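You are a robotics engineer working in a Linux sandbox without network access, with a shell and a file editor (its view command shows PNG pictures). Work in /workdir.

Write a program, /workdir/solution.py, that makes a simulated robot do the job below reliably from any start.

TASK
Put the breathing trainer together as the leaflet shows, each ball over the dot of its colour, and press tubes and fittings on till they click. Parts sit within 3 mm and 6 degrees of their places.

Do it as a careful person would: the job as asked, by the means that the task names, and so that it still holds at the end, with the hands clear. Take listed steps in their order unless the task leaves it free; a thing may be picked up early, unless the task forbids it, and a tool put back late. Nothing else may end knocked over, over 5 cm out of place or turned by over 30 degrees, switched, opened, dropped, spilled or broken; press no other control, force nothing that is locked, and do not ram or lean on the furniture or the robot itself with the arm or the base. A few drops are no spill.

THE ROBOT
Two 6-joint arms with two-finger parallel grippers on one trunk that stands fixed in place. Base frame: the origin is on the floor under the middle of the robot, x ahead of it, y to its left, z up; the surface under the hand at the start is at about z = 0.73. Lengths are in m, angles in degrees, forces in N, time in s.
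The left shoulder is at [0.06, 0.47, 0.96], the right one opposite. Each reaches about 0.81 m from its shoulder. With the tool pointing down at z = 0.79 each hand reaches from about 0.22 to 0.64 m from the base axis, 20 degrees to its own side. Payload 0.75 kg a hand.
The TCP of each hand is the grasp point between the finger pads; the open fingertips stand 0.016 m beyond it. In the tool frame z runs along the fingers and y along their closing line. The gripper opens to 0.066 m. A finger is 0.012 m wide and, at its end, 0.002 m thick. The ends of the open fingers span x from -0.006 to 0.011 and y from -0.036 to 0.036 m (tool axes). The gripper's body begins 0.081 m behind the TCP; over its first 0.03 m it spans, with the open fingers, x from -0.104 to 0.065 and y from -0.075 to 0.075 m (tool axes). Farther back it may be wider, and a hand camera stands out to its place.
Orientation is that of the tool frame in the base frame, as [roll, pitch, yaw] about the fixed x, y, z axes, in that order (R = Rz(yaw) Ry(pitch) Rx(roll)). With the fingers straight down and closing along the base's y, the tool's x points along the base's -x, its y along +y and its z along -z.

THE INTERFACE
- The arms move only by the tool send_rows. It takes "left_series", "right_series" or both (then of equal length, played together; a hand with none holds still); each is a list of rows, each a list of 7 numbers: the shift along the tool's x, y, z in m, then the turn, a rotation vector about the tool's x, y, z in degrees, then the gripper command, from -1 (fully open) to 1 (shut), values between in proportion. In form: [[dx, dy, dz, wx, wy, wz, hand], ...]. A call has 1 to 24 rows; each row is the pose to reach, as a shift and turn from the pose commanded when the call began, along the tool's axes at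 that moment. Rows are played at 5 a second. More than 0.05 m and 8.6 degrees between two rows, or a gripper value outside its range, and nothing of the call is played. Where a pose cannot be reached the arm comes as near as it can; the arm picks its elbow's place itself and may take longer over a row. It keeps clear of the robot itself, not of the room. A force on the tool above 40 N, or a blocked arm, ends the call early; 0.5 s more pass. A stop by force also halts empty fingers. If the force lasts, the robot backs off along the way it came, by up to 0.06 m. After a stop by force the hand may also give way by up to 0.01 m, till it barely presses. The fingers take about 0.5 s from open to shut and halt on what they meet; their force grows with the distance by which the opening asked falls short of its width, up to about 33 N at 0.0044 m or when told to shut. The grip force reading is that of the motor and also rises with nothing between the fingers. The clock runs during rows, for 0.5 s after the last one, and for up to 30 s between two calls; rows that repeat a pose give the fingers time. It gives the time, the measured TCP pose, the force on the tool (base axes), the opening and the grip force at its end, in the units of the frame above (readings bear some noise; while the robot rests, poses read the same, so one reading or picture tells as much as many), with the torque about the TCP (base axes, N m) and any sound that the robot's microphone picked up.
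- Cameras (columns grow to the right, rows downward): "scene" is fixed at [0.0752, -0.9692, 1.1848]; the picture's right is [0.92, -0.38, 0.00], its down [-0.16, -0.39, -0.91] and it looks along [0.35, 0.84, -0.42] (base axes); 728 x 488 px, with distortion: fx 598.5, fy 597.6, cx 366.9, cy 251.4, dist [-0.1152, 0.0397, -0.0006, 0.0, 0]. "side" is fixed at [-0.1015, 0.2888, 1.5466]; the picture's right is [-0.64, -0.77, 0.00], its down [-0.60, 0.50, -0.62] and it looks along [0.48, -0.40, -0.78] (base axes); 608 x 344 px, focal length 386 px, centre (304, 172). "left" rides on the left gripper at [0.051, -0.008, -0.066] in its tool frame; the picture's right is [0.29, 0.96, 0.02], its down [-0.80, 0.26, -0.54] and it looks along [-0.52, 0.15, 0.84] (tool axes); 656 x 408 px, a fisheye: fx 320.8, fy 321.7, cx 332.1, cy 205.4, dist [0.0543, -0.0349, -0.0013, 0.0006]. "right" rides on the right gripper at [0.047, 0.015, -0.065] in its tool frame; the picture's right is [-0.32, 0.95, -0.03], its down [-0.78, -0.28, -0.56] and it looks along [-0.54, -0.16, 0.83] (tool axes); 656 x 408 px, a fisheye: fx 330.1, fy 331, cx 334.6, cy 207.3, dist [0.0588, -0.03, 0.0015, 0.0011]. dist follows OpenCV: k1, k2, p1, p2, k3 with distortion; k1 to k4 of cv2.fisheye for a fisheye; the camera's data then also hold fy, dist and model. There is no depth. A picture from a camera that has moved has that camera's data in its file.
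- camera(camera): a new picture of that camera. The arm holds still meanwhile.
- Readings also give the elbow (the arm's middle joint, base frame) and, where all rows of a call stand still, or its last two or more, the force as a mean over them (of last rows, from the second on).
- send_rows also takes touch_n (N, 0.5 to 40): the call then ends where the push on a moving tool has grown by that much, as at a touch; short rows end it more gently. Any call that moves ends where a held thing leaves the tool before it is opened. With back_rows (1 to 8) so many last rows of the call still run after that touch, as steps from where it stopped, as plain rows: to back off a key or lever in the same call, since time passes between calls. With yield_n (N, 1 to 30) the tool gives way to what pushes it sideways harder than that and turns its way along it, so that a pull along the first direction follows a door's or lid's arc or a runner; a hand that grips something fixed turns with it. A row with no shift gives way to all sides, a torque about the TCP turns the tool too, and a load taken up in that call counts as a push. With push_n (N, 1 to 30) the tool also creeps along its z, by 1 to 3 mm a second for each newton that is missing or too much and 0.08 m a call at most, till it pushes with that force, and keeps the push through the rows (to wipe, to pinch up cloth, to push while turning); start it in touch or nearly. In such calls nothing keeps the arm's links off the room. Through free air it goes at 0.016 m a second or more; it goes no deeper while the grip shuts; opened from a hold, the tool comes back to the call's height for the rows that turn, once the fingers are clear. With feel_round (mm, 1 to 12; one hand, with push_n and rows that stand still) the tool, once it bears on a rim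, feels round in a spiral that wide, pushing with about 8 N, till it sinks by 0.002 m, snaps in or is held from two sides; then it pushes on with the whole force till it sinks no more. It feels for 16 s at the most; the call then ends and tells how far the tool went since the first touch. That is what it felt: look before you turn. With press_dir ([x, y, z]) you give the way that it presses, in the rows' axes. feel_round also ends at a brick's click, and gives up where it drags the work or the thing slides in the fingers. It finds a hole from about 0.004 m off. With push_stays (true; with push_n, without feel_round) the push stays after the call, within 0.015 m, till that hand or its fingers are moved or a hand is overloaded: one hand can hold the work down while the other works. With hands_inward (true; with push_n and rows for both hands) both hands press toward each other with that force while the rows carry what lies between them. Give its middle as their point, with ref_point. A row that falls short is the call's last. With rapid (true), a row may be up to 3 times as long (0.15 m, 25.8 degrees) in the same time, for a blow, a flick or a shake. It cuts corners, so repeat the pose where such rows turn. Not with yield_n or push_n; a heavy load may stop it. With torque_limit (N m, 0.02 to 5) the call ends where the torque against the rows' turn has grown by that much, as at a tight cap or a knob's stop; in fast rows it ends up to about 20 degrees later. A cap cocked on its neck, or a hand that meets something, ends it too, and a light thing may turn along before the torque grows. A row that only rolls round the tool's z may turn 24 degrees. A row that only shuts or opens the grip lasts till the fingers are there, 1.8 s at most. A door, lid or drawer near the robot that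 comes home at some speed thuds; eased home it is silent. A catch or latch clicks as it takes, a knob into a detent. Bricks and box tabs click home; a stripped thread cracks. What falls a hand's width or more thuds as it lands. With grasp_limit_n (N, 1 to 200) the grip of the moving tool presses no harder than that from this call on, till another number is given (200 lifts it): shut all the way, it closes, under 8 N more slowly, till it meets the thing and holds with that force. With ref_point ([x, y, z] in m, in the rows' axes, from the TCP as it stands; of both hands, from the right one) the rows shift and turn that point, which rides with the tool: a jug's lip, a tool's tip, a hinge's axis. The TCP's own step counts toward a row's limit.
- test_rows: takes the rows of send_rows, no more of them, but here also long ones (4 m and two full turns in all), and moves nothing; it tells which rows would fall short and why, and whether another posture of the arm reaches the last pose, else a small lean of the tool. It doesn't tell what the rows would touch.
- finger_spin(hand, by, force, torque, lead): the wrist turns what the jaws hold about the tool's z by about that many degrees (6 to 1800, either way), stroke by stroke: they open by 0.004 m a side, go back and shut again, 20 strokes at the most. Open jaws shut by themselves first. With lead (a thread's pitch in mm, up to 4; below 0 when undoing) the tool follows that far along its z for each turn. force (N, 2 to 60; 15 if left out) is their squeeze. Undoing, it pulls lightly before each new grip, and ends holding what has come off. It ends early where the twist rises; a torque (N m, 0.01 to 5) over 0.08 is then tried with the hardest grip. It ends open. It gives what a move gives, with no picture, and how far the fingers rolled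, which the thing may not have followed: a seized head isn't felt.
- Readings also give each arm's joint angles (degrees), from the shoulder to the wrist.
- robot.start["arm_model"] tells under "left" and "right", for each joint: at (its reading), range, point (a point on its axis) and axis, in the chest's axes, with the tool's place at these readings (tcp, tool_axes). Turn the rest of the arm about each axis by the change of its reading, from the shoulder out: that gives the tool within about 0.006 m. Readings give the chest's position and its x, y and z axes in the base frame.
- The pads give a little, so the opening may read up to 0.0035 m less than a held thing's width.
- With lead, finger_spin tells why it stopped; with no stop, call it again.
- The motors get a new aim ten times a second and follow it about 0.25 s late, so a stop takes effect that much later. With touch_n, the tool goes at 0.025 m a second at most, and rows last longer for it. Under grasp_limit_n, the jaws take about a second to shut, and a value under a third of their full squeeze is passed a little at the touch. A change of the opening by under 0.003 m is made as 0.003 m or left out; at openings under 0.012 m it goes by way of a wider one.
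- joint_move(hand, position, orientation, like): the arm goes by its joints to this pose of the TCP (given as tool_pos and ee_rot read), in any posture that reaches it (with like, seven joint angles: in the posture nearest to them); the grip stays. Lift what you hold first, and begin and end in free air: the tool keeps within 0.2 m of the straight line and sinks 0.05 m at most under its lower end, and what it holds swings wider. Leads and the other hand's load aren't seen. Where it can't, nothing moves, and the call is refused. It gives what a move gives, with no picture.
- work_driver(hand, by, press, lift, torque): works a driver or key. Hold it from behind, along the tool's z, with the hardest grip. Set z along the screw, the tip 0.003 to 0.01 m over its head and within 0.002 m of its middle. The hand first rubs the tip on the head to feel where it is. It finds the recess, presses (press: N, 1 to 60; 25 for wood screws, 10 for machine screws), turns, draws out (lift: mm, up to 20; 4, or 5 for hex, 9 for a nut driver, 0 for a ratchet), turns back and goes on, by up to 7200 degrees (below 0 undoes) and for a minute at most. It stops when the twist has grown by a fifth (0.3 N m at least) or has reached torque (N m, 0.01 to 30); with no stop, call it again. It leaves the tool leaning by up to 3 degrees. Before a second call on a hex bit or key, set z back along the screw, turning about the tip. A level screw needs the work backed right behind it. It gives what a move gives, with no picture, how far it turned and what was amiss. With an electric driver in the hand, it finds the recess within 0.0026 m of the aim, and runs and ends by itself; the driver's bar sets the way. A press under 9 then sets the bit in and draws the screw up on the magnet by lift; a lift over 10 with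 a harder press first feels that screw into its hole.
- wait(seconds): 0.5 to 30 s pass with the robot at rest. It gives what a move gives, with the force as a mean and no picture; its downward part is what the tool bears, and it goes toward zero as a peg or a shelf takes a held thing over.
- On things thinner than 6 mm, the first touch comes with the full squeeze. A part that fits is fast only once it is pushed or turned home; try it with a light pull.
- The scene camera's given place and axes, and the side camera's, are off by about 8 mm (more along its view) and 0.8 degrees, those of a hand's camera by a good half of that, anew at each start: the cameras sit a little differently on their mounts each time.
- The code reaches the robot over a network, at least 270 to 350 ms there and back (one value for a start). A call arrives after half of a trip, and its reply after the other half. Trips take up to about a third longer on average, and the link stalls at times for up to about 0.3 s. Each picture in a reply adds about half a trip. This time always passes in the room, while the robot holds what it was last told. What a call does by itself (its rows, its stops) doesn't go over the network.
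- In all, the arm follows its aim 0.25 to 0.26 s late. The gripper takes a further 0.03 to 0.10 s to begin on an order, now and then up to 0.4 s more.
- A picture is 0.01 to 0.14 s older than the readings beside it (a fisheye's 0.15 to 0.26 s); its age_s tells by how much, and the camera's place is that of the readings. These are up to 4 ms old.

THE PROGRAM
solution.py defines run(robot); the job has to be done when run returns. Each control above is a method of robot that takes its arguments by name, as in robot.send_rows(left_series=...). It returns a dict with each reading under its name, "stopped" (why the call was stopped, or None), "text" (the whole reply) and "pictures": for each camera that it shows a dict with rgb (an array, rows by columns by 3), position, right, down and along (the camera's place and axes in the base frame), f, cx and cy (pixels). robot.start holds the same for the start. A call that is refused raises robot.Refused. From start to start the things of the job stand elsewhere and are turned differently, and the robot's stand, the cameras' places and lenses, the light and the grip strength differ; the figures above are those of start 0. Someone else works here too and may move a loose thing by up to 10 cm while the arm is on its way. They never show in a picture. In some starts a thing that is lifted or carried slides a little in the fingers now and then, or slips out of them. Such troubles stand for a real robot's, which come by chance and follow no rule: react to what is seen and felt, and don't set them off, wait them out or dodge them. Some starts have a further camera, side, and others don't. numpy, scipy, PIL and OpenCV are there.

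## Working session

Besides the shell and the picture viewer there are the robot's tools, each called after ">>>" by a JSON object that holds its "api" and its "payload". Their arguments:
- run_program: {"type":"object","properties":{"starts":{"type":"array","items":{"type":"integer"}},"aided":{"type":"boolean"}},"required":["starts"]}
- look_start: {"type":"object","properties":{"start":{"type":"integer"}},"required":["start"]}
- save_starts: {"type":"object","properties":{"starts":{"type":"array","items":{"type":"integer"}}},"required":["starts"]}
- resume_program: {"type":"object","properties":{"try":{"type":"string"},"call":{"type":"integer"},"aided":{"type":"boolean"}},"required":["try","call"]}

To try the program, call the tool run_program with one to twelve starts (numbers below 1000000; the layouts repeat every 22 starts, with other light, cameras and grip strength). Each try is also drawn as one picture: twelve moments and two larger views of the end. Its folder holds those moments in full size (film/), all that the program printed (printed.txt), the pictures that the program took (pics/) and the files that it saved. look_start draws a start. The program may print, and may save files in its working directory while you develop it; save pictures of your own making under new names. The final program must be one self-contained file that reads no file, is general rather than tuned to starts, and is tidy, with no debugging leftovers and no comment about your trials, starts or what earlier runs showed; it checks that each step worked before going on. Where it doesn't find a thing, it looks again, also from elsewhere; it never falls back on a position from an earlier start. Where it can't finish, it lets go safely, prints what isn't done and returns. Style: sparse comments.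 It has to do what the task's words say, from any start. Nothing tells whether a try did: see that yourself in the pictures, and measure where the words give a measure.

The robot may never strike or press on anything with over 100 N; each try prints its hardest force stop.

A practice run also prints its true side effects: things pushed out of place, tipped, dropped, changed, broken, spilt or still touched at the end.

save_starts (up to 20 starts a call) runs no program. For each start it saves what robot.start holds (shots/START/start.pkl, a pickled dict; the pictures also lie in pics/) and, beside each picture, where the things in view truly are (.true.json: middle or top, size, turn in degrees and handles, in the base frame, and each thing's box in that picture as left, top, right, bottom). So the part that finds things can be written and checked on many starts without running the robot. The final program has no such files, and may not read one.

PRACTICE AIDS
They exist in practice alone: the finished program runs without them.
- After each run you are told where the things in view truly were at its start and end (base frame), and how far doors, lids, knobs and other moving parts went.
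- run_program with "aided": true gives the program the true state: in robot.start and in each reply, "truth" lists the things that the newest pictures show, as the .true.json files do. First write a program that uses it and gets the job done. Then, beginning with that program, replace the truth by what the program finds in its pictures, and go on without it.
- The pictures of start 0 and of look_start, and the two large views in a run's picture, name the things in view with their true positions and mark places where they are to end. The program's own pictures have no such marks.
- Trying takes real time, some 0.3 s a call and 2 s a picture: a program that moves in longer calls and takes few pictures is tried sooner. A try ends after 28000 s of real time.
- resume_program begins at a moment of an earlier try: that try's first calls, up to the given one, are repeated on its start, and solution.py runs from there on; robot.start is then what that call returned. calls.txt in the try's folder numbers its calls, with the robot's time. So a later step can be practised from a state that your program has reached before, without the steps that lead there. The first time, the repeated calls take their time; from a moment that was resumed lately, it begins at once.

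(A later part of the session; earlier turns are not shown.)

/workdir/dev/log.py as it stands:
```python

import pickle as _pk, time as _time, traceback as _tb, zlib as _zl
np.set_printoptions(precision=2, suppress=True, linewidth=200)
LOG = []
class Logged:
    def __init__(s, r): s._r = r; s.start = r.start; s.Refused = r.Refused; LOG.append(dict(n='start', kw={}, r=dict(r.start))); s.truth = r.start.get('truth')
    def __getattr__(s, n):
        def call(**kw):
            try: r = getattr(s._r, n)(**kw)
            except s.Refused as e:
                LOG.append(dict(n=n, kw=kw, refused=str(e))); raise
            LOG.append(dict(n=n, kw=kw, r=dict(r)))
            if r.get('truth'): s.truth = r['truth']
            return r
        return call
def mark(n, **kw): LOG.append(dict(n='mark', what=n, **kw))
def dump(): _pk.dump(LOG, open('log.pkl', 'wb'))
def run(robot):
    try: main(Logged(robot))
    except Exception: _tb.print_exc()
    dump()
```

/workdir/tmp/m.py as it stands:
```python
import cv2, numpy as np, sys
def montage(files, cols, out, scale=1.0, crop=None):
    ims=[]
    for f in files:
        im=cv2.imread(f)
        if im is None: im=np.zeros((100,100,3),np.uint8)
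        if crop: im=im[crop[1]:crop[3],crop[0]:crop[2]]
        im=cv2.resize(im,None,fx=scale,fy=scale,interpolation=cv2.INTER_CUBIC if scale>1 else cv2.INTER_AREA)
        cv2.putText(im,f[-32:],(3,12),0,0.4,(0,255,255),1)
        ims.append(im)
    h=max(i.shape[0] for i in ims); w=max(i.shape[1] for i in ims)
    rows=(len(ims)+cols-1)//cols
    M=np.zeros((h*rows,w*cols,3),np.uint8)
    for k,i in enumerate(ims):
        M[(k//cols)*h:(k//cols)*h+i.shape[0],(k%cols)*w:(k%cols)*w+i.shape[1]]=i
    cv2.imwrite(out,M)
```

>>> {"api": "run_program", "payload": {"starts": [110,111,112,113,114,115,116,117,118,119,120], "aided": true}}

```text
start 110: the program ran to its end; ended at 75 s after 51 calls; force stops 0; side effects: none; picture: runs/009_start110/film.png
truly, at the start (base frame, m): breathing trainer base middle [0.386, -0.19, 0.785], turned -176.0 degrees; ball seat middle [0.427, 0.029, 0.745], turned 6.0 degrees; red ball middle [0.373, 0.015, 0.746], turned -85.0 degrees; ball seat middle [0.275, 0.154, 0.74], turned -77.0 degrees; yellow ball middle [0.261, -0.069, 0.741], turned 150.0 degrees; ball seat middle [0.362, -0.075, 0.74], turned -167.0 degrees; green ball middle [0.499, 0.119, 0.746], turned 168.0 degrees; clear tube middle [0.45, 0.146, 0.748], turned -24.0 degrees; clear tube middle [0.384, 0.095, 0.751], turned -126.0 degrees; clear tube middle [0.586, 0.101, 0.745], turned -60.0 degrees; trainer head middle [0.424, -0.453, 0.746], turned 118.0 degrees; round filter middle [0.295, -0.449, 0.753], turned 65.0 degrees; ribbed neck middle [0.243, -0.498, 0.745], turned -163.0 degrees; flat mouthpiece middle [0.37, -0.499, 0.744], turned -28.0 degrees; white tube board middle [0.414, 0.038, 0.736], turned -94.0 degrees;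 grey fittings board middle [0.371, -0.443, 0.736], turned -88.0 degrees
truly, at the end (base frame, m): breathing trainer base middle [0.384, -0.261, 0.785], turned -176.0 degrees; ball seat middle [0.427, 0.029, 0.745], turned 6.0 degrees; red ball middle [0.373, 0.015, 0.746], turned -85.0 degrees; ball seat middle [0.275, 0.154, 0.74], turned -77.0 degrees; yellow ball middle [0.261, -0.069, 0.741], turned 150.0 degrees; ball seat middle [0.362, -0.075, 0.74], turned -167.0 degrees; green ball middle [0.499, 0.119, 0.746], turned 168.0 degrees; clear tube middle [0.45, 0.146, 0.748], turned -24.0 degrees; clear tube middle [0.384, 0.095, 0.751], turned -126.0 degrees; clear tube middle [0.586, 0.101, 0.745], turned -60.0 degrees; trainer head middle [0.424, -0.453, 0.746], turned 118.0 degrees; round filter middle [0.295, -0.449, 0.753], turned 65.0 degrees; ribbed neck middle [0.243, -0.498, 0.745], turned -163.0 degrees; flat mouthpiece middle [0.37, -0.499, 0.744], turned -28.0 degrees; grey fittings board middle [0.371, -0.443, 0.736], turned -88.0 degrees; felt filter middle [0.434, -0.673, 0.746], turned -84.0 degrees
none base [ 0.39 -0.19  0.76]

start 111: the program ran to its end; ended at 78 s after 54 calls; force stops 0; side effects: none; picture: runs/009_start111/film.png
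truly, at the start (base frame, m): breathing trainer base middle [0.418, -0.034, 0.785], turned 19.0 degrees; ball seat middle [0.368, 0.228, 0.745], turned 24.0 degrees; red ball middle [0.304, 0.143, 0.746], turned 155.0 degrees; ball seat middle [0.415, 0.148, 0.745], turned 105.0 degrees; yellow ball middle [0.352, 0.18, 0.746], turned -33.0 degrees; ball seat middle [0.428, 0.109, 0.745], turned 69.0 degrees; green ball middle [0.256, 0.253, 0.74], turned 84.0 degrees; clear tube middle [0.51, 0.19, 0.75], turned -99.0 degrees; clear tube middle [0.413, 0.349, 0.745], turned -98.0 degrees; clear tube middle [0.565, 0.12, 0.745], turned 26.0 degrees; trainer head middle [0.47, -0.262, 0.746], turned 3.0 degrees; round filter middle [0.353, -0.242, 0.752], turned 145.0 degrees; ribbed neck middle [0.463, -0.42, 0.742], turned -12.0 degrees; flat mouthpiece middle [0.331, -0.358, 0.743], turned -43.0 degrees; white tube board middle [0.403, 0.162, 0.735], turned -86.0 degrees; grey fittings board middle [0.456, -0.3, 0.735], turned -97.0 degrees
truly, at the end (base frame, m): breathing trainer base middle [0.418, -0.034, 0.785], turned 19.0 degrees; ball seat middle [0.368, 0.228, 0.745], turned 24.0 degrees; red ball middle [0.304, 0.143, 0.746], turned 155.0 degrees; ball seat middle [0.415, 0.148, 0.745], turned 105.0 degrees; yellow ball middle [0.352, 0.18, 0.746], turned -33.0 degrees; ball seat middle [0.428, 0.109, 0.745], turned 69.0 degrees; green ball middle [0.256, 0.253, 0.74], turned 84.0 degrees; clear tube middle [0.51, 0.19, 0.75], turned -99.0 degrees; clear tube middle [0.413, 0.349, 0.745], turned -98.0 degrees; clear tube middle [0.565, 0.12, 0.745], turned 26.0 degrees; trainer head middle [0.47, -0.262, 0.746], turned 3.0 degrees; round filter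 middle [0.353, -0.242, 0.752], turned 145.0 degrees; ribbed neck middle [0.463, -0.42, 0.742], turned -12.0 degrees; flat mouthpiece middle [0.331, -0.358, 0.743], turned -43.0 degrees; muslin cloth middle [0.52, 0.403, 0.751], its own corners [[0.54, 0.412, 0.729], [0.512, 0.292, 0.729], [0.593, 0.356, 0.729], [0.514, 0.528, 0.729]], 25% lying open; filter cap middle [0.605, -0.562, 0.748], turned -100.0 degrees

start 112: the program ran to its end; ended at 80 s after 54 calls; force stops 0; side effects: none; picture: runs/009_start112/film.png
truly, at the start (base frame, m): breathing trainer base middle [0.463, -0.065, 0.791], turned 14.0 degrees; ball seat middle [0.305, 0.293, 0.748], turned -139.0 degrees; red ball middle [0.465, 0.187, 0.751], turned 176.0 degrees; ball seat middle [0.376, 0.194, 0.75], turned 168.0 degrees; yellow ball middle [0.271, 0.11, 0.746], turned 69.0 degrees; ball seat middle [0.378, 0.034, 0.745], turned -44.0 degrees; green ball middle [0.381, 0.296, 0.746], turned -55.0 degrees; clear tube middle [0.536, 0.252, 0.756], turned -155.0 degrees; clear tube middle [0.544, 0.174, 0.756], turned 126.0 degrees; clear tube middle [0.541, 0.015, 0.75], turned 89.0 degrees; trainer head middle [0.481, -0.345, 0.751], turned 53.0 degrees; round filter middle [0.262, -0.316, 0.752], turned 135.0 degrees; ribbed neck middle [0.397, -0.251, 0.751], turned 144.0 degrees; flat mouthpiece middle [0.293, -0.243, 0.749], turned -156.0 degrees; white tube board middle [0.422, 0.182, 0.741], turned -91.0 degrees; grey fittings board middle [0.407, -0.282, 0.74], turned -81.0 degrees
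truly, at the end (base frame, m): breathing trainer base middle [0.463, -0.065, 0.791], turned 14.0 degrees; ball seat middle [0.305, 0.293, 0.748], turned -139.0 degrees; red ball middle [0.465, 0.187, 0.751], turned 176.0 degrees; ball seat middle [0.376, 0.194, 0.75], turned 168.0 degrees; yellow ball middle [0.271, 0.11, 0.746], turned 69.0 degrees; ball seat middle [0.378, 0.034, 0.745], turned -44.0 degrees; green ball middle [0.381, 0.296, 0.746], turned -55.0 degrees; clear tube middle [0.536, 0.252, 0.756], turned -155.0 degrees; clear tube middle [0.544, 0.174, 0.756], turned 126.0 degrees; clear tube middle [0.541, 0.015, 0.75], turned 89.0 degrees; trainer head middle [0.481, -0.345, 0.751], turned 53.0 degrees; round filter middle [0.262, -0.316, 0.752], turned 135.0 degrees; ribbed neck middle [0.397, -0.251, 0.751], turned 144.0 degrees; flat mouthpiece middle [0.293, -0.243, 0.749], turned -156.0 degrees; felt filter middle [0.475, -0.61, 0.75], turned -72.0 degrees; jet cone middle [0.532, -0.592, 0.758], turned -72.0 degrees

start 113: the program ran to its end; ended at 78 s after 54 calls; force stops 0; side effects: none; picture: runs/009_start113/film.png
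truly, at the start (base frame, m): breathing trainer base middle [0.418, -0.069, 0.785], turned 171.0 degrees; ball seat middle [0.42, 0.168, 0.746], turned -87.0 degrees; red ball middle [0.409, 0.236, 0.741], turned -117.0 degrees; ball seat middle [0.484, 0.188, 0.746], turned -76.0 degrees; yellow ball middle [0.36, 0.063, 0.747], turned 55.0 degrees; ball seat middle [0.463, 0.023, 0.74], turned -38.0 degrees; green ball middle [0.33, 0.136, 0.741], turned -149.0 degrees; clear tube middle [0.449, 0.132, 0.751], turned 24.0 degrees; clear tube middle [0.553, 0.138, 0.782], turned -30.0 degrees; clear tube middle [0.644, 0.211, 0.746], turned -19.0 degrees; trainer head middle [0.531, -0.302, 0.747], turned 106.0 degrees; round filter middle [0.392, -0.38, 0.753], turned 166.0 degrees; ribbed neck middle [0.432, -0.462, 0.743], turned -161.0 degrees; flat mouthpiece middle [0.375, -0.247, 0.738], turned 113.0 degrees; white tube board middle [0.469, 0.132, 0.736], turned -86.0 degrees; grey fittings board middle [0.501, -0.358, 0.736], turned -96.0 degrees
truly, at the end (base frame, m): breathing trainer base middle [0.418, -0.069, 0.785], turned 171.0 degrees; ball seat middle [0.42, 0.168, 0.746], turned -87.0 degrees; red ball middle [0.409, 0.236, 0.741], turned -117.0 degrees; ball seat middle [0.484, 0.188, 0.746], turned -76.0 degrees; yellow ball middle [0.36, 0.063, 0.747], turned 55.0 degrees; ball seat middle [0.463, 0.023, 0.74], turned -38.0 degrees; green ball middle [0.33, 0.136, 0.741], turned -149.0 degrees; clear tube middle [0.449, 0.132, 0.751], turned 24.0 degrees; clear tube middle [0.553, 0.138, 0.782], turned -30.0 degrees; clear tube middle [0.644, 0.211, 0.746], turned -19.0 degrees; trainer head middle [0.531, -0.302, 0.747], turned 106.0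 degrees; round filter middle [0.392, -0.38, 0.753], turned 166.0 degrees; ribbed neck middle [0.432, -0.462, 0.743], turned -161.0 degrees; flat mouthpiece middle [0.375, -0.247, 0.738], turned 113.0 degrees; felt filter middle [0.583, -0.582, 0.746], turned -73.0 degrees; grey fittings board middle [0.501, -0.358, 0.736], turned -96.0 degrees

start 114: the program ran to its end; ended at 75 s after 54 calls; force stops 0; side effects: none; picture: runs/009_start114/film.png
truly, at the start (base frame, m): breathing trainer base middle [0.431, -0.066, 0.793], turned 54.0 degrees; ball seat middle [0.483, 0.19, 0.752], turned -20.0 degrees; red ball middle [0.337, 0.112, 0.753], turned -126.0 degrees; ball seat middle [0.373, 0.309, 0.746], turned -69.0 degrees; yellow ball middle [0.411, 0.236, 0.753], turned 169.0 degrees; ball seat middle [0.432, 0.107, 0.752], turned -37.0 degrees; green ball middle [0.344, 0.202, 0.753], turned -4.0 degrees; clear tube middle [0.557, 0.279, 0.758], turned 172.0 degrees; clear tube middle [0.599, 0.185, 0.755], turned -40.0 degrees; clear tube middle [0.62, 0.109, 0.752], turned 12.0 degrees; trainer head middle [0.454, -0.412, 0.752], turned 28.0 degrees; round filter middle [0.446, -0.243, 0.76], turned -7.0 degrees; ribbed neck middle [0.356, -0.275, 0.752], turned 56.0 degrees; flat mouthpiece middle [0.312, -0.312, 0.748], turned -120.0 degrees; white tube board middle [0.438, 0.189, 0.742], turned -85.0 degrees; grey fittings board middle [0.467, -0.305, 0.742], turned -107.0 degrees
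truly, at the end (base frame, m): breathing trainer base middle [0.431, -0.066, 0.793], turned 54.0 degrees; ball seat middle [0.483, 0.19, 0.752], turned -20.0 degrees; red ball middle [0.337, 0.112, 0.753], turned -126.0 degrees; ball seat middle [0.373, 0.309, 0.746], turned -69.0 degrees; yellow ball middle [0.411, 0.236, 0.753], turned 169.0 degrees; ball seat middle [0.432, 0.107, 0.752], turned -37.0 degrees; green ball middle [0.344, 0.202, 0.753], turned -4.0 degrees; clear tube middle [0.557, 0.279, 0.758], turned 172.0 degrees; clear tube middle [0.599, 0.185, 0.755], turned -40.0 degrees; clear tube middle [0.62, 0.109, 0.752], turned 12.0 degrees; trainer head middle [0.454, -0.412, 0.752], turned 28.0 degrees; round filter middle [0.446, -0.243, 0.76], turned -7.0 degrees; ribbed neck middle [0.356, -0.275, 0.752], turned 56.0 degrees; flat mouthpiece middle [0.312, -0.312, 0.748], turned -120.0 degrees; felt filter middle [0.591, -0.539, 0.752], turned -62.0 degrees; muslin cloth middle [0.574, 0.428, 0.758], its own corners [[0.595, 0.436, 0.736], [0.561, 0.317, 0.736], [0.645, 0.378, 0.736], [0.574, 0.553, 0.736]], 25% lying open

start 115: the program ran to its end; ended at 82 s after 54 calls; force stops 0; side effects: none; picture: runs/009_start115/film.png
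truly, at the start (base frame, m): breathing trainer base middle [0.422, -0.078, 0.796], turned 24.0 degrees; ball seat middle [0.387, 0.256, 0.753], turned -143.0 degrees; red ball middle [0.364, 0.112, 0.756], turned -117.0 degrees; ball seat middle [0.439, 0.191, 0.755], turned 29.0 degrees; yellow ball middle [0.356, 0.15, 0.758], turned 156.0 degrees; ball seat middle [0.401, 0.034, 0.752], turned 71.0 degrees; green ball middle [0.3, 0.255, 0.75], turned -61.0 degrees; clear tube middle [0.549, 0.287, 0.756], turned -120.0 degrees; clear tube middle [0.436, 0.13, 0.761], turned 63.0 degrees; clear tube middle [0.603, 0.14, 0.759], turned -69.0 degrees; trainer head middle [0.278, -0.35, 0.756], turned 94.0 degrees; round filter middle [0.37, -0.384, 0.763], turned -44.0 degrees; ribbed neck middle [0.405, -0.324, 0.756], turned -16.0 degrees; flat mouthpiece middle [0.439, -0.331, 0.753], turned -12.0 degrees; white tube board middle [0.443, 0.14, 0.746], turned -97.0 degrees; grey fittings board middle [0.376, -0.309, 0.745], turned -80.0 degrees
truly, at the end (base frame, m): breathing trainer base middle [0.328, -0.079, 0.796], turned 21.0 degrees; ball seat middle [0.387, 0.256, 0.753], turned -143.0 degrees; red ball middle [0.364, 0.112, 0.756], turned -117.0 degrees; ball seat middle [0.439, 0.191, 0.755], turned 29.0 degrees; yellow ball middle [0.356, 0.15, 0.758], turned 156.0 degrees; ball seat middle [0.401, 0.034, 0.752], turned 71.0 degrees; green ball middle [0.3, 0.255, 0.75], turned -61.0 degrees; clear tube middle [0.549, 0.287, 0.756], turned -120.0 degrees; clear tube middle [0.436, 0.13, 0.761], turned 63.0 degrees; clear tube middle [0.603, 0.14, 0.759], turned -69.0 degrees; trainer head middle [0.278, -0.35, 0.756], turned 94.0 degrees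; round filter middle [0.37, -0.384, 0.763], turned -44.0 degrees; ribbed neck middle [0.405, -0.324, 0.756], turned -16.0 degrees; flat mouthpiece middle [0.439, -0.331, 0.753], turned -12.0 degrees; filter cap middle [0.496, -0.605, 0.758], turned -105.0 degrees; felt filter middle [0.513, -0.543, 0.755], turned -105.0 degrees

start 116: the program ran to its end; ended at 76 s after 54 calls; force stops 0; side effects: none; picture: runs/009_start116/film.png
truly, at the start (base frame, m): breathing trainer base middle [0.484, -0.077, 0.777], turned -51.0 degrees; ball seat middle [0.385, 0.223, 0.738], turned 129.0 degrees; red ball middle [0.444, 0.138, 0.739], turned -78.0 degrees; ball seat middle [0.326, 0.249, 0.732], turned 78.0 degrees; yellow ball middle [0.351, 0.104, 0.739], turned 16.0 degrees; ball seat middle [0.458, 0.071, 0.738], turned 132.0 degrees; green ball middle [0.336, 0.174, 0.739], turned -107.0 degrees; clear tube middle [0.473, 0.265, 0.738], turned 93.0 degrees; clear tube middle [0.502, 0.162, 0.743], turned -147.0 degrees; clear tube middle [0.645, 0.197, 0.738], turned -164.0 degrees; trainer head middle [0.355, -0.4, 0.738], turned 82.0 degrees; round filter middle [0.28, -0.282, 0.745], turned -141.0 degrees; ribbed neck middle [0.463, -0.247, 0.738], turned -114.0 degrees; flat mouthpiece middle [0.303, -0.379, 0.736], turned 154.0 degrees; white tube board middle [0.458, 0.137, 0.728], turned -93.0 degrees; grey fittings board middle [0.389, -0.312, 0.728], turned -110.0 degrees
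truly, at the end (base frame, m): breathing trainer base middle [0.484, -0.077, 0.777], turned -51.0 degrees; ball seat middle [0.385, 0.223, 0.738], turned 129.0 degrees; red ball middle [0.444, 0.138, 0.739], turned -78.0 degrees; ball seat middle [0.326, 0.249, 0.732], turned 78.0 degrees; yellow ball middle [0.351, 0.104, 0.739], turned 16.0 degrees; ball seat middle [0.458, 0.071, 0.738], turned 132.0 degrees; green ball middle [0.336, 0.174, 0.739], turned -107.0 degrees; clear tube middle [0.473, 0.265, 0.738], turned 93.0 degrees; clear tube middle [0.502, 0.162, 0.743], turned -147.0 degrees; clear tube middle [0.645, 0.197, 0.738], turned -164.0 degrees; trainer head middle [0.355, -0.4, 0.738], turned 82.0 degrees; round filter middle [0.28, -0.282, 0.745], turned -141.0 degrees; ribbed neck middle [0.463, -0.247, 0.738], turned -114.0 degrees; flat mouthpiece middle [0.303, -0.379, 0.736], turned 154.0 degrees; filter cap middle [0.477, -0.585, 0.741], turned -99.0 degrees; felt filter middle [0.488, -0.52, 0.737], turned -99.0 degrees

start 117: the program ran to its end; ended at 71 s after 54 calls; force stops 0; side effects: none; picture: runs/009_start117/film.png
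truly, at the start (base frame, m): breathing trainer base middle [0.384, -0.198, 0.79], turned 115.0 degrees; ball seat middle [0.474, 0.108, 0.748], turned -124.0 degrees; red ball middle [0.307, 0.152, 0.749], turned -163.0 degrees; ball seat middle [0.543, 0.074, 0.748], turned -174.0 degrees; yellow ball middle [0.437, -0.004, 0.749], turned 124.0 degrees; ball seat middle [0.402, -0.044, 0.748], turned -48.0 degrees; green ball middle [0.304, 0.081, 0.749], turned 85.0 degrees; clear tube middle [0.589, -0.023, 0.748], turned 131.0 degrees; clear tube middle [0.451, 0.046, 0.754], turned -73.0 degrees; clear tube middle [0.489, -0.046, 0.787], turned -123.0 degrees; trainer head middle [0.41, -0.511, 0.749], turned -151.0 degrees; round filter middle [0.256, -0.4, 0.756], turned 138.0 degrees; ribbed neck middle [0.239, -0.327, 0.748], turned 0.0 degrees; flat mouthpiece middle [0.276, -0.344, 0.746], turned -34.0 degrees; grey fittings board middle [0.365, -0.418, 0.737], turned -90.0 degrees; breathing trainer leaflet middle [0.666, -0.271, 0.863], turned -88.0 degrees
truly, at the end (base frame, m): breathing trainer base middle [0.384, -0.198, 0.79], turned 115.0 degrees; ball seat middle [0.474, 0.108, 0.748], turned -124.0 degrees; red ball middle [0.307, 0.152, 0.749], turned -163.0 degrees; ball seat middle [0.543, 0.074, 0.748], turned -174.0 degrees; yellow ball middle [0.437, -0.004, 0.749], turned 124.0 degrees; ball seat middle [0.402, -0.044, 0.748], turned -48.0 degrees; green ball middle [0.304, 0.081, 0.749], turned 85.0 degrees; clear tube middle [0.589, -0.023, 0.748], turned 131.0 degrees; clear tube middle [0.451, 0.046, 0.754], turned -73.0 degrees; clear tube middle [0.489, -0.046, 0.787], turned -123.0 degrees; trainer head middle [0.41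, -0.511, 0.749], turned -151.0 degrees; round filter middle [0.256, -0.4, 0.756], turned 138.0 degrees; ribbed neck middle [0.239, -0.327, 0.748], turned 0.0 degrees; flat mouthpiece middle [0.276, -0.344, 0.746], turned -34.0 degrees; grey fittings board middle [0.365, -0.418, 0.737], turned -90.0 degrees; felt filter middle [0.51, -0.706, 0.747], turned -70.0 degrees

start 118: the program ran to its end; ended at 81 s after 54 calls; force stops 0; side effects: none; picture: runs/009_start118/film.png
truly, at the start (base frame, m): breathing trainer base middle [0.375, -0.128, 0.785], turned 131.0 degrees; ball seat middle [0.257, 0.166, 0.739], turned -123.0 degrees; red ball middle [0.423, 0.181, 0.746], turned 79.0 degrees; ball seat middle [0.351, 0.196, 0.745], turned -47.0 degrees; yellow ball middle [0.304, 0.007, 0.74], turned -149.0 degrees; ball seat middle [0.396, 0.037, 0.745], turned 88.0 degrees; green ball middle [0.407, 0.228, 0.74], turned 151.0 degrees; clear tube middle [0.521, 0.236, 0.746], turned 74.0 degrees; clear tube middle [0.431, 0.111, 0.751], turned 158.0 degrees; clear tube middle [0.476, 0.044, 0.782], turned 26.0 degrees; trainer head middle [0.406, -0.353, 0.746], turned 83.0 degrees; round filter middle [0.315, -0.268, 0.753], turned -124.0 degrees; ribbed neck middle [0.33, -0.355, 0.746], turned -111.0 degrees; flat mouthpiece middle [0.251, -0.404, 0.746], turned 84.0 degrees; white tube board middle [0.399, 0.117, 0.736], turned -97.0 degrees; grey fittings board middle [0.34, -0.35, 0.735], turned -97.0 degrees
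truly, at the end (base frame, m): breathing trainer base middle [0.375, -0.128, 0.785], turned 131.0 degrees; ball seat middle [0.257, 0.166, 0.739], turned -123.0 degrees; red ball middle [0.423, 0.181, 0.746], turned 79.0 degrees; ball seat middle [0.351, 0.196, 0.745], turned -47.0 degrees; yellow ball middle [0.304, 0.007, 0.74], turned -149.0 degrees; ball seat middle [0.396, 0.037, 0.745], turned 88.0 degrees; green ball middle [0.407, 0.228, 0.74], turned 151.0 degrees; clear tube middle [0.521, 0.236, 0.746], turned 74.0 degrees; clear tube middle [0.431, 0.111, 0.751], turned 158.0 degrees; clear tube middle [0.476, 0.044, 0.782], turned 26.0 degrees; trainer head middle [0.406, -0.353, 0.746], turned 83.0 degrees; round filter middle [0.315, -0.268, 0.753], turned -124.0 degrees; ribbed neck middle [0.33, -0.355, 0.746], turned -111.0 degrees; flat mouthpiece middle [0.251, -0.404, 0.746], turned 84.0 degrees; filter cap middle [0.482, -0.622, 0.748], turned -111.0 degrees; felt filter middle [0.504, -0.563, 0.745], turned -111.0 degrees

start 119: the program ran to its end; ended at 77 s after 54 calls; force stops 0; side effects: none; picture: runs/009_start119/film.png
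truly, at the start (base frame, m): breathing trainer base middle [0.401, -0.032, 0.793], turned 35.0 degrees; ball seat middle [0.391, 0.252, 0.751], turned 44.0 degrees; red ball middle [0.303, 0.302, 0.746], turned -158.0 degrees; ball seat middle [0.361, 0.288, 0.749], turned -140.0 degrees; yellow ball middle [0.414, 0.181, 0.752], turned -113.0 degrees; ball seat middle [0.384, 0.151, 0.751], turned -117.0 degrees; green ball middle [0.432, 0.153, 0.752], turned -162.0 degrees; clear tube middle [0.472, 0.246, 0.757], turned -37.0 degrees; clear tube middle [0.553, 0.253, 0.757], turned -18.0 degrees; clear tube middle [0.536, 0.131, 0.757], turned 66.0 degrees; trainer head middle [0.409, -0.302, 0.752], turned 76.0 degrees; round filter middle [0.315, -0.182, 0.759], turned 68.0 degrees; ribbed neck middle [0.27, -0.302, 0.752], turned -12.0 degrees; flat mouthpiece middle [0.262, -0.225, 0.749], turned -163.0 degrees; grey fittings board middle [0.386, -0.273, 0.741], turned -98.0 degrees; white tube board middle [0.421, 0.176, 0.741], turned -93.0 degrees
truly, at the end (base frame, m): breathing trainer base middle [0.401, -0.032, 0.793], turned 35.0 degrees; ball seat middle [0.391, 0.252, 0.751], turned 44.0 degrees; red ball middle [0.303, 0.302, 0.746], turned -158.0 degrees; ball seat middle [0.361, 0.288, 0.749], turned -140.0 degrees; yellow ball middle [0.414, 0.181, 0.752], turned -113.0 degrees; ball seat middle [0.384, 0.151, 0.751], turned -117.0 degrees; green ball middle [0.432, 0.153, 0.752], turned -162.0 degrees; clear tube middle [0.472, 0.246, 0.757], turned -37.0 degrees; clear tube middle [0.553, 0.253, 0.757], turned -18.0 degrees; clear tube middle [0.536, 0.131, 0.757], turned 66.0 degrees; trainer head middle [0.409, -0.302, 0.752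], turned 76.0 degrees; round filter middle [0.315, -0.182, 0.759], turned 68.0 degrees; ribbed neck middle [0.27, -0.302, 0.752], turned -12.0 degrees; flat mouthpiece middle [0.262, -0.225, 0.749], turned -163.0 degrees; filter cap middle [0.473, -0.571, 0.753], turned -104.0 degrees; felt filter middle [0.488, -0.509, 0.751], turned -104.0 degrees

start 120: the program ran to its end; ended at 84 s after 54 calls; force stops 0; side effects: none; picture: runs/009_start120/film.png
truly, at the start (base frame, m): breathing trainer base middle [0.505, -0.009, 0.791], turned -176.0 degrees; ball seat middle [0.52, 0.256, 0.75], turned -94.0 degrees; red ball middle [0.4, 0.154, 0.751], turned 138.0 degrees; ball seat middle [0.343, 0.272, 0.75], turned -17.0 degrees; yellow ball middle [0.478, 0.217, 0.751], turned 108.0 degrees; ball seat middle [0.466, 0.109, 0.75], turned 119.0 degrees; green ball middle [0.426, 0.203, 0.751], turned -141.0 degrees; clear tube middle [0.566, 0.284, 0.756], turned -162.0 degrees; clear tube middle [0.411, 0.293, 0.756], turned -165.0 degrees; clear tube middle [0.575, 0.147, 0.756], turned 173.0 degrees; trainer head middle [0.472, -0.312, 0.751], turned -32.0 degrees; round filter middle [0.311, -0.3, 0.758], turned -166.0 degrees; ribbed neck middle [0.427, -0.354, 0.75], turned -126.0 degrees; flat mouthpiece middle [0.325, -0.391, 0.748], turned 29.0 degrees; white tube board middle [0.455, 0.202, 0.74], turned -89.0 degrees; grey fittings board middle [0.419, -0.3, 0.739], turned -80.0 degrees
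truly, at the end (base frame, m): breathing trainer base middle [0.505, -0.009, 0.791], turned -176.0 degrees; ball seat middle [0.52, 0.256, 0.75], turned -94.0 degrees; red ball middle [0.4, 0.154, 0.751], turned 138.0 degrees; ball seat middle [0.343, 0.272, 0.75], turned -17.0 degrees; yellow ball middle [0.478, 0.217, 0.751], turned 108.0 degrees; ball seat middle [0.466, 0.109, 0.75], turned 119.0 degrees; green ball middle [0.426, 0.203, 0.751], turned -141.0 degrees; clear tube middle [0.566, 0.284, 0.756], turned -162.0 degrees; clear tube middle [0.411, 0.293, 0.756], turned -165.0 degrees; clear tube middle [0.575, 0.147, 0.756], turned 173.0 degrees; trainer head middle [0.472, -0.312, 0.751], turned -32.0 degrees; round filter middle [0.311, -0.3, 0.758], turned -166.0 degrees; ribbed neck middle [0.427, -0.354, 0.75], turned -126.0 degrees; flat mouthpiece middle [0.325, -0.391, 0.748], turned 29.0 degrees; filter cap middle [0.583, -0.509, 0.752], turned -96.0 degrees; knurled air nozzle middle [0.576, -0.574, 0.753], turned -96.0 degrees
```

```bash
cd /workdir
ls runs/009_start113/pics/*.png | tr '\n' ' '; python -c "
import sys,glob; sys.path.insert(0,'tmp')
from m import montage
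f=sorted(glob.glob('runs/009_start113/pics/*.png'))[3:]; f=[x for x in f if '000_' not in x]
montage(f[:5]+f[9:13],3,'tmp/a.png',1.0)
"
```

```text
runs/009_start113/pics/000_left.png runs/009_start113/pics/000_right.png runs/009_start113/pics/000_scene.png runs/009_start113/pics/000_side.png runs/009_start113/pics/005_left.png runs/009_start113/pics/008_left.png runs/009_start113/pics/012_left.png runs/009_start113/pics/016_left.png runs/009_start113/pics/019_left.png runs/009_start113/pics/023_left.png runs/009_start113/pics/027_left.png runs/009_start113/pics/030_left.png runs/009_start113/pics/034_left.png runs/009_start113/pics/039_right.png runs/009_start113/pics/043_right.png runs/009_start113/pics/046_right.png runs/009_start113/pics/050_right.png runs/009_start113/pics/054_right.png runs/009_start113/pics/057_right.png runs/009_start113/pics/061_right.png runs/009_start113/pics/065_right.png 
```

View /workdir/tmp/a.png

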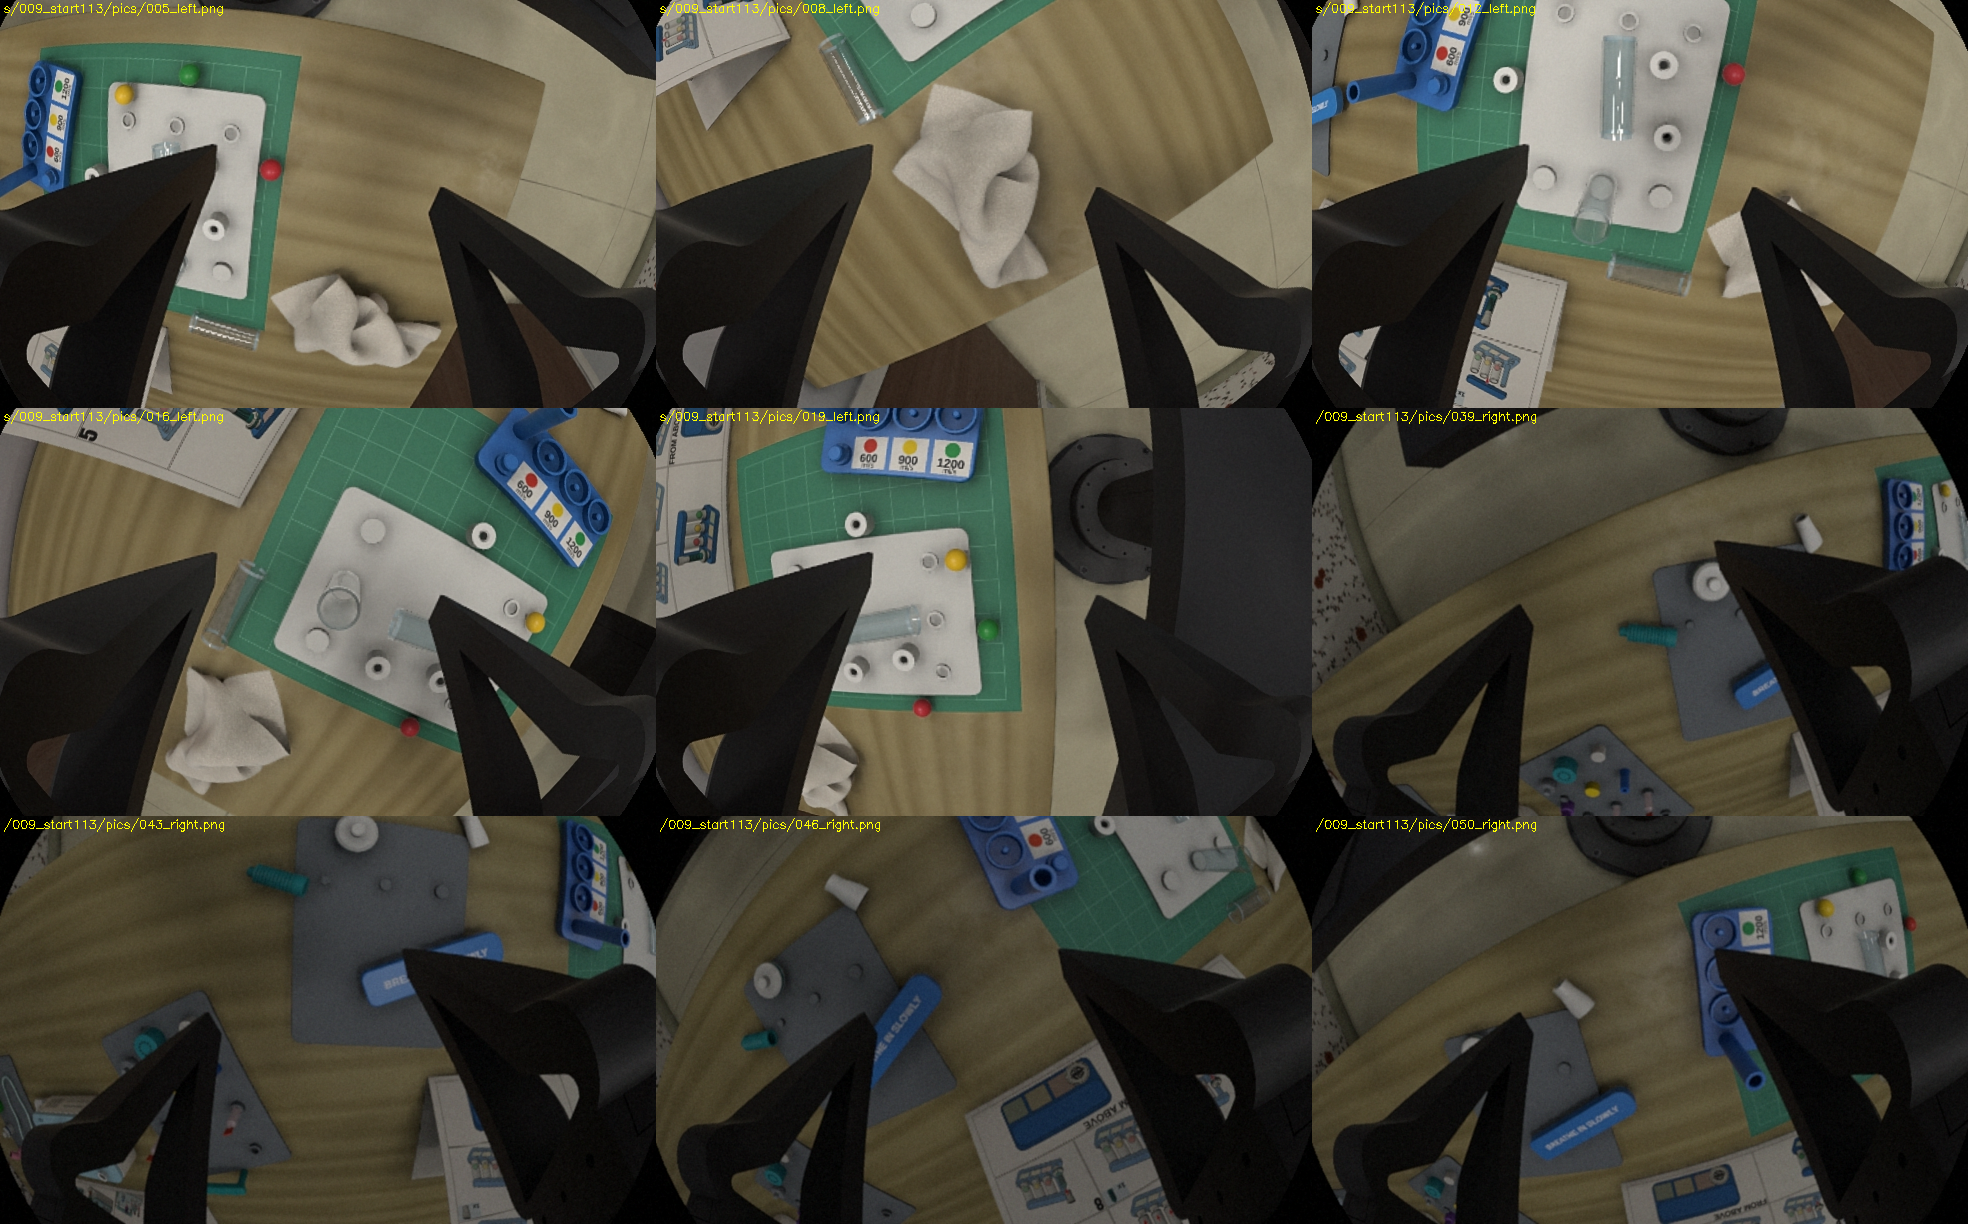

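```bash
cd /workdir && python -c "
import sys,glob; sys.path.insert(0,'tmp')
from m import montage
p='runs/003_start0/pics/'
montage([p+n+'_left.png' for n in ('032','034','051','054')],2,'tmp/a.png',1.5)
"
```

```text
(no output)
```

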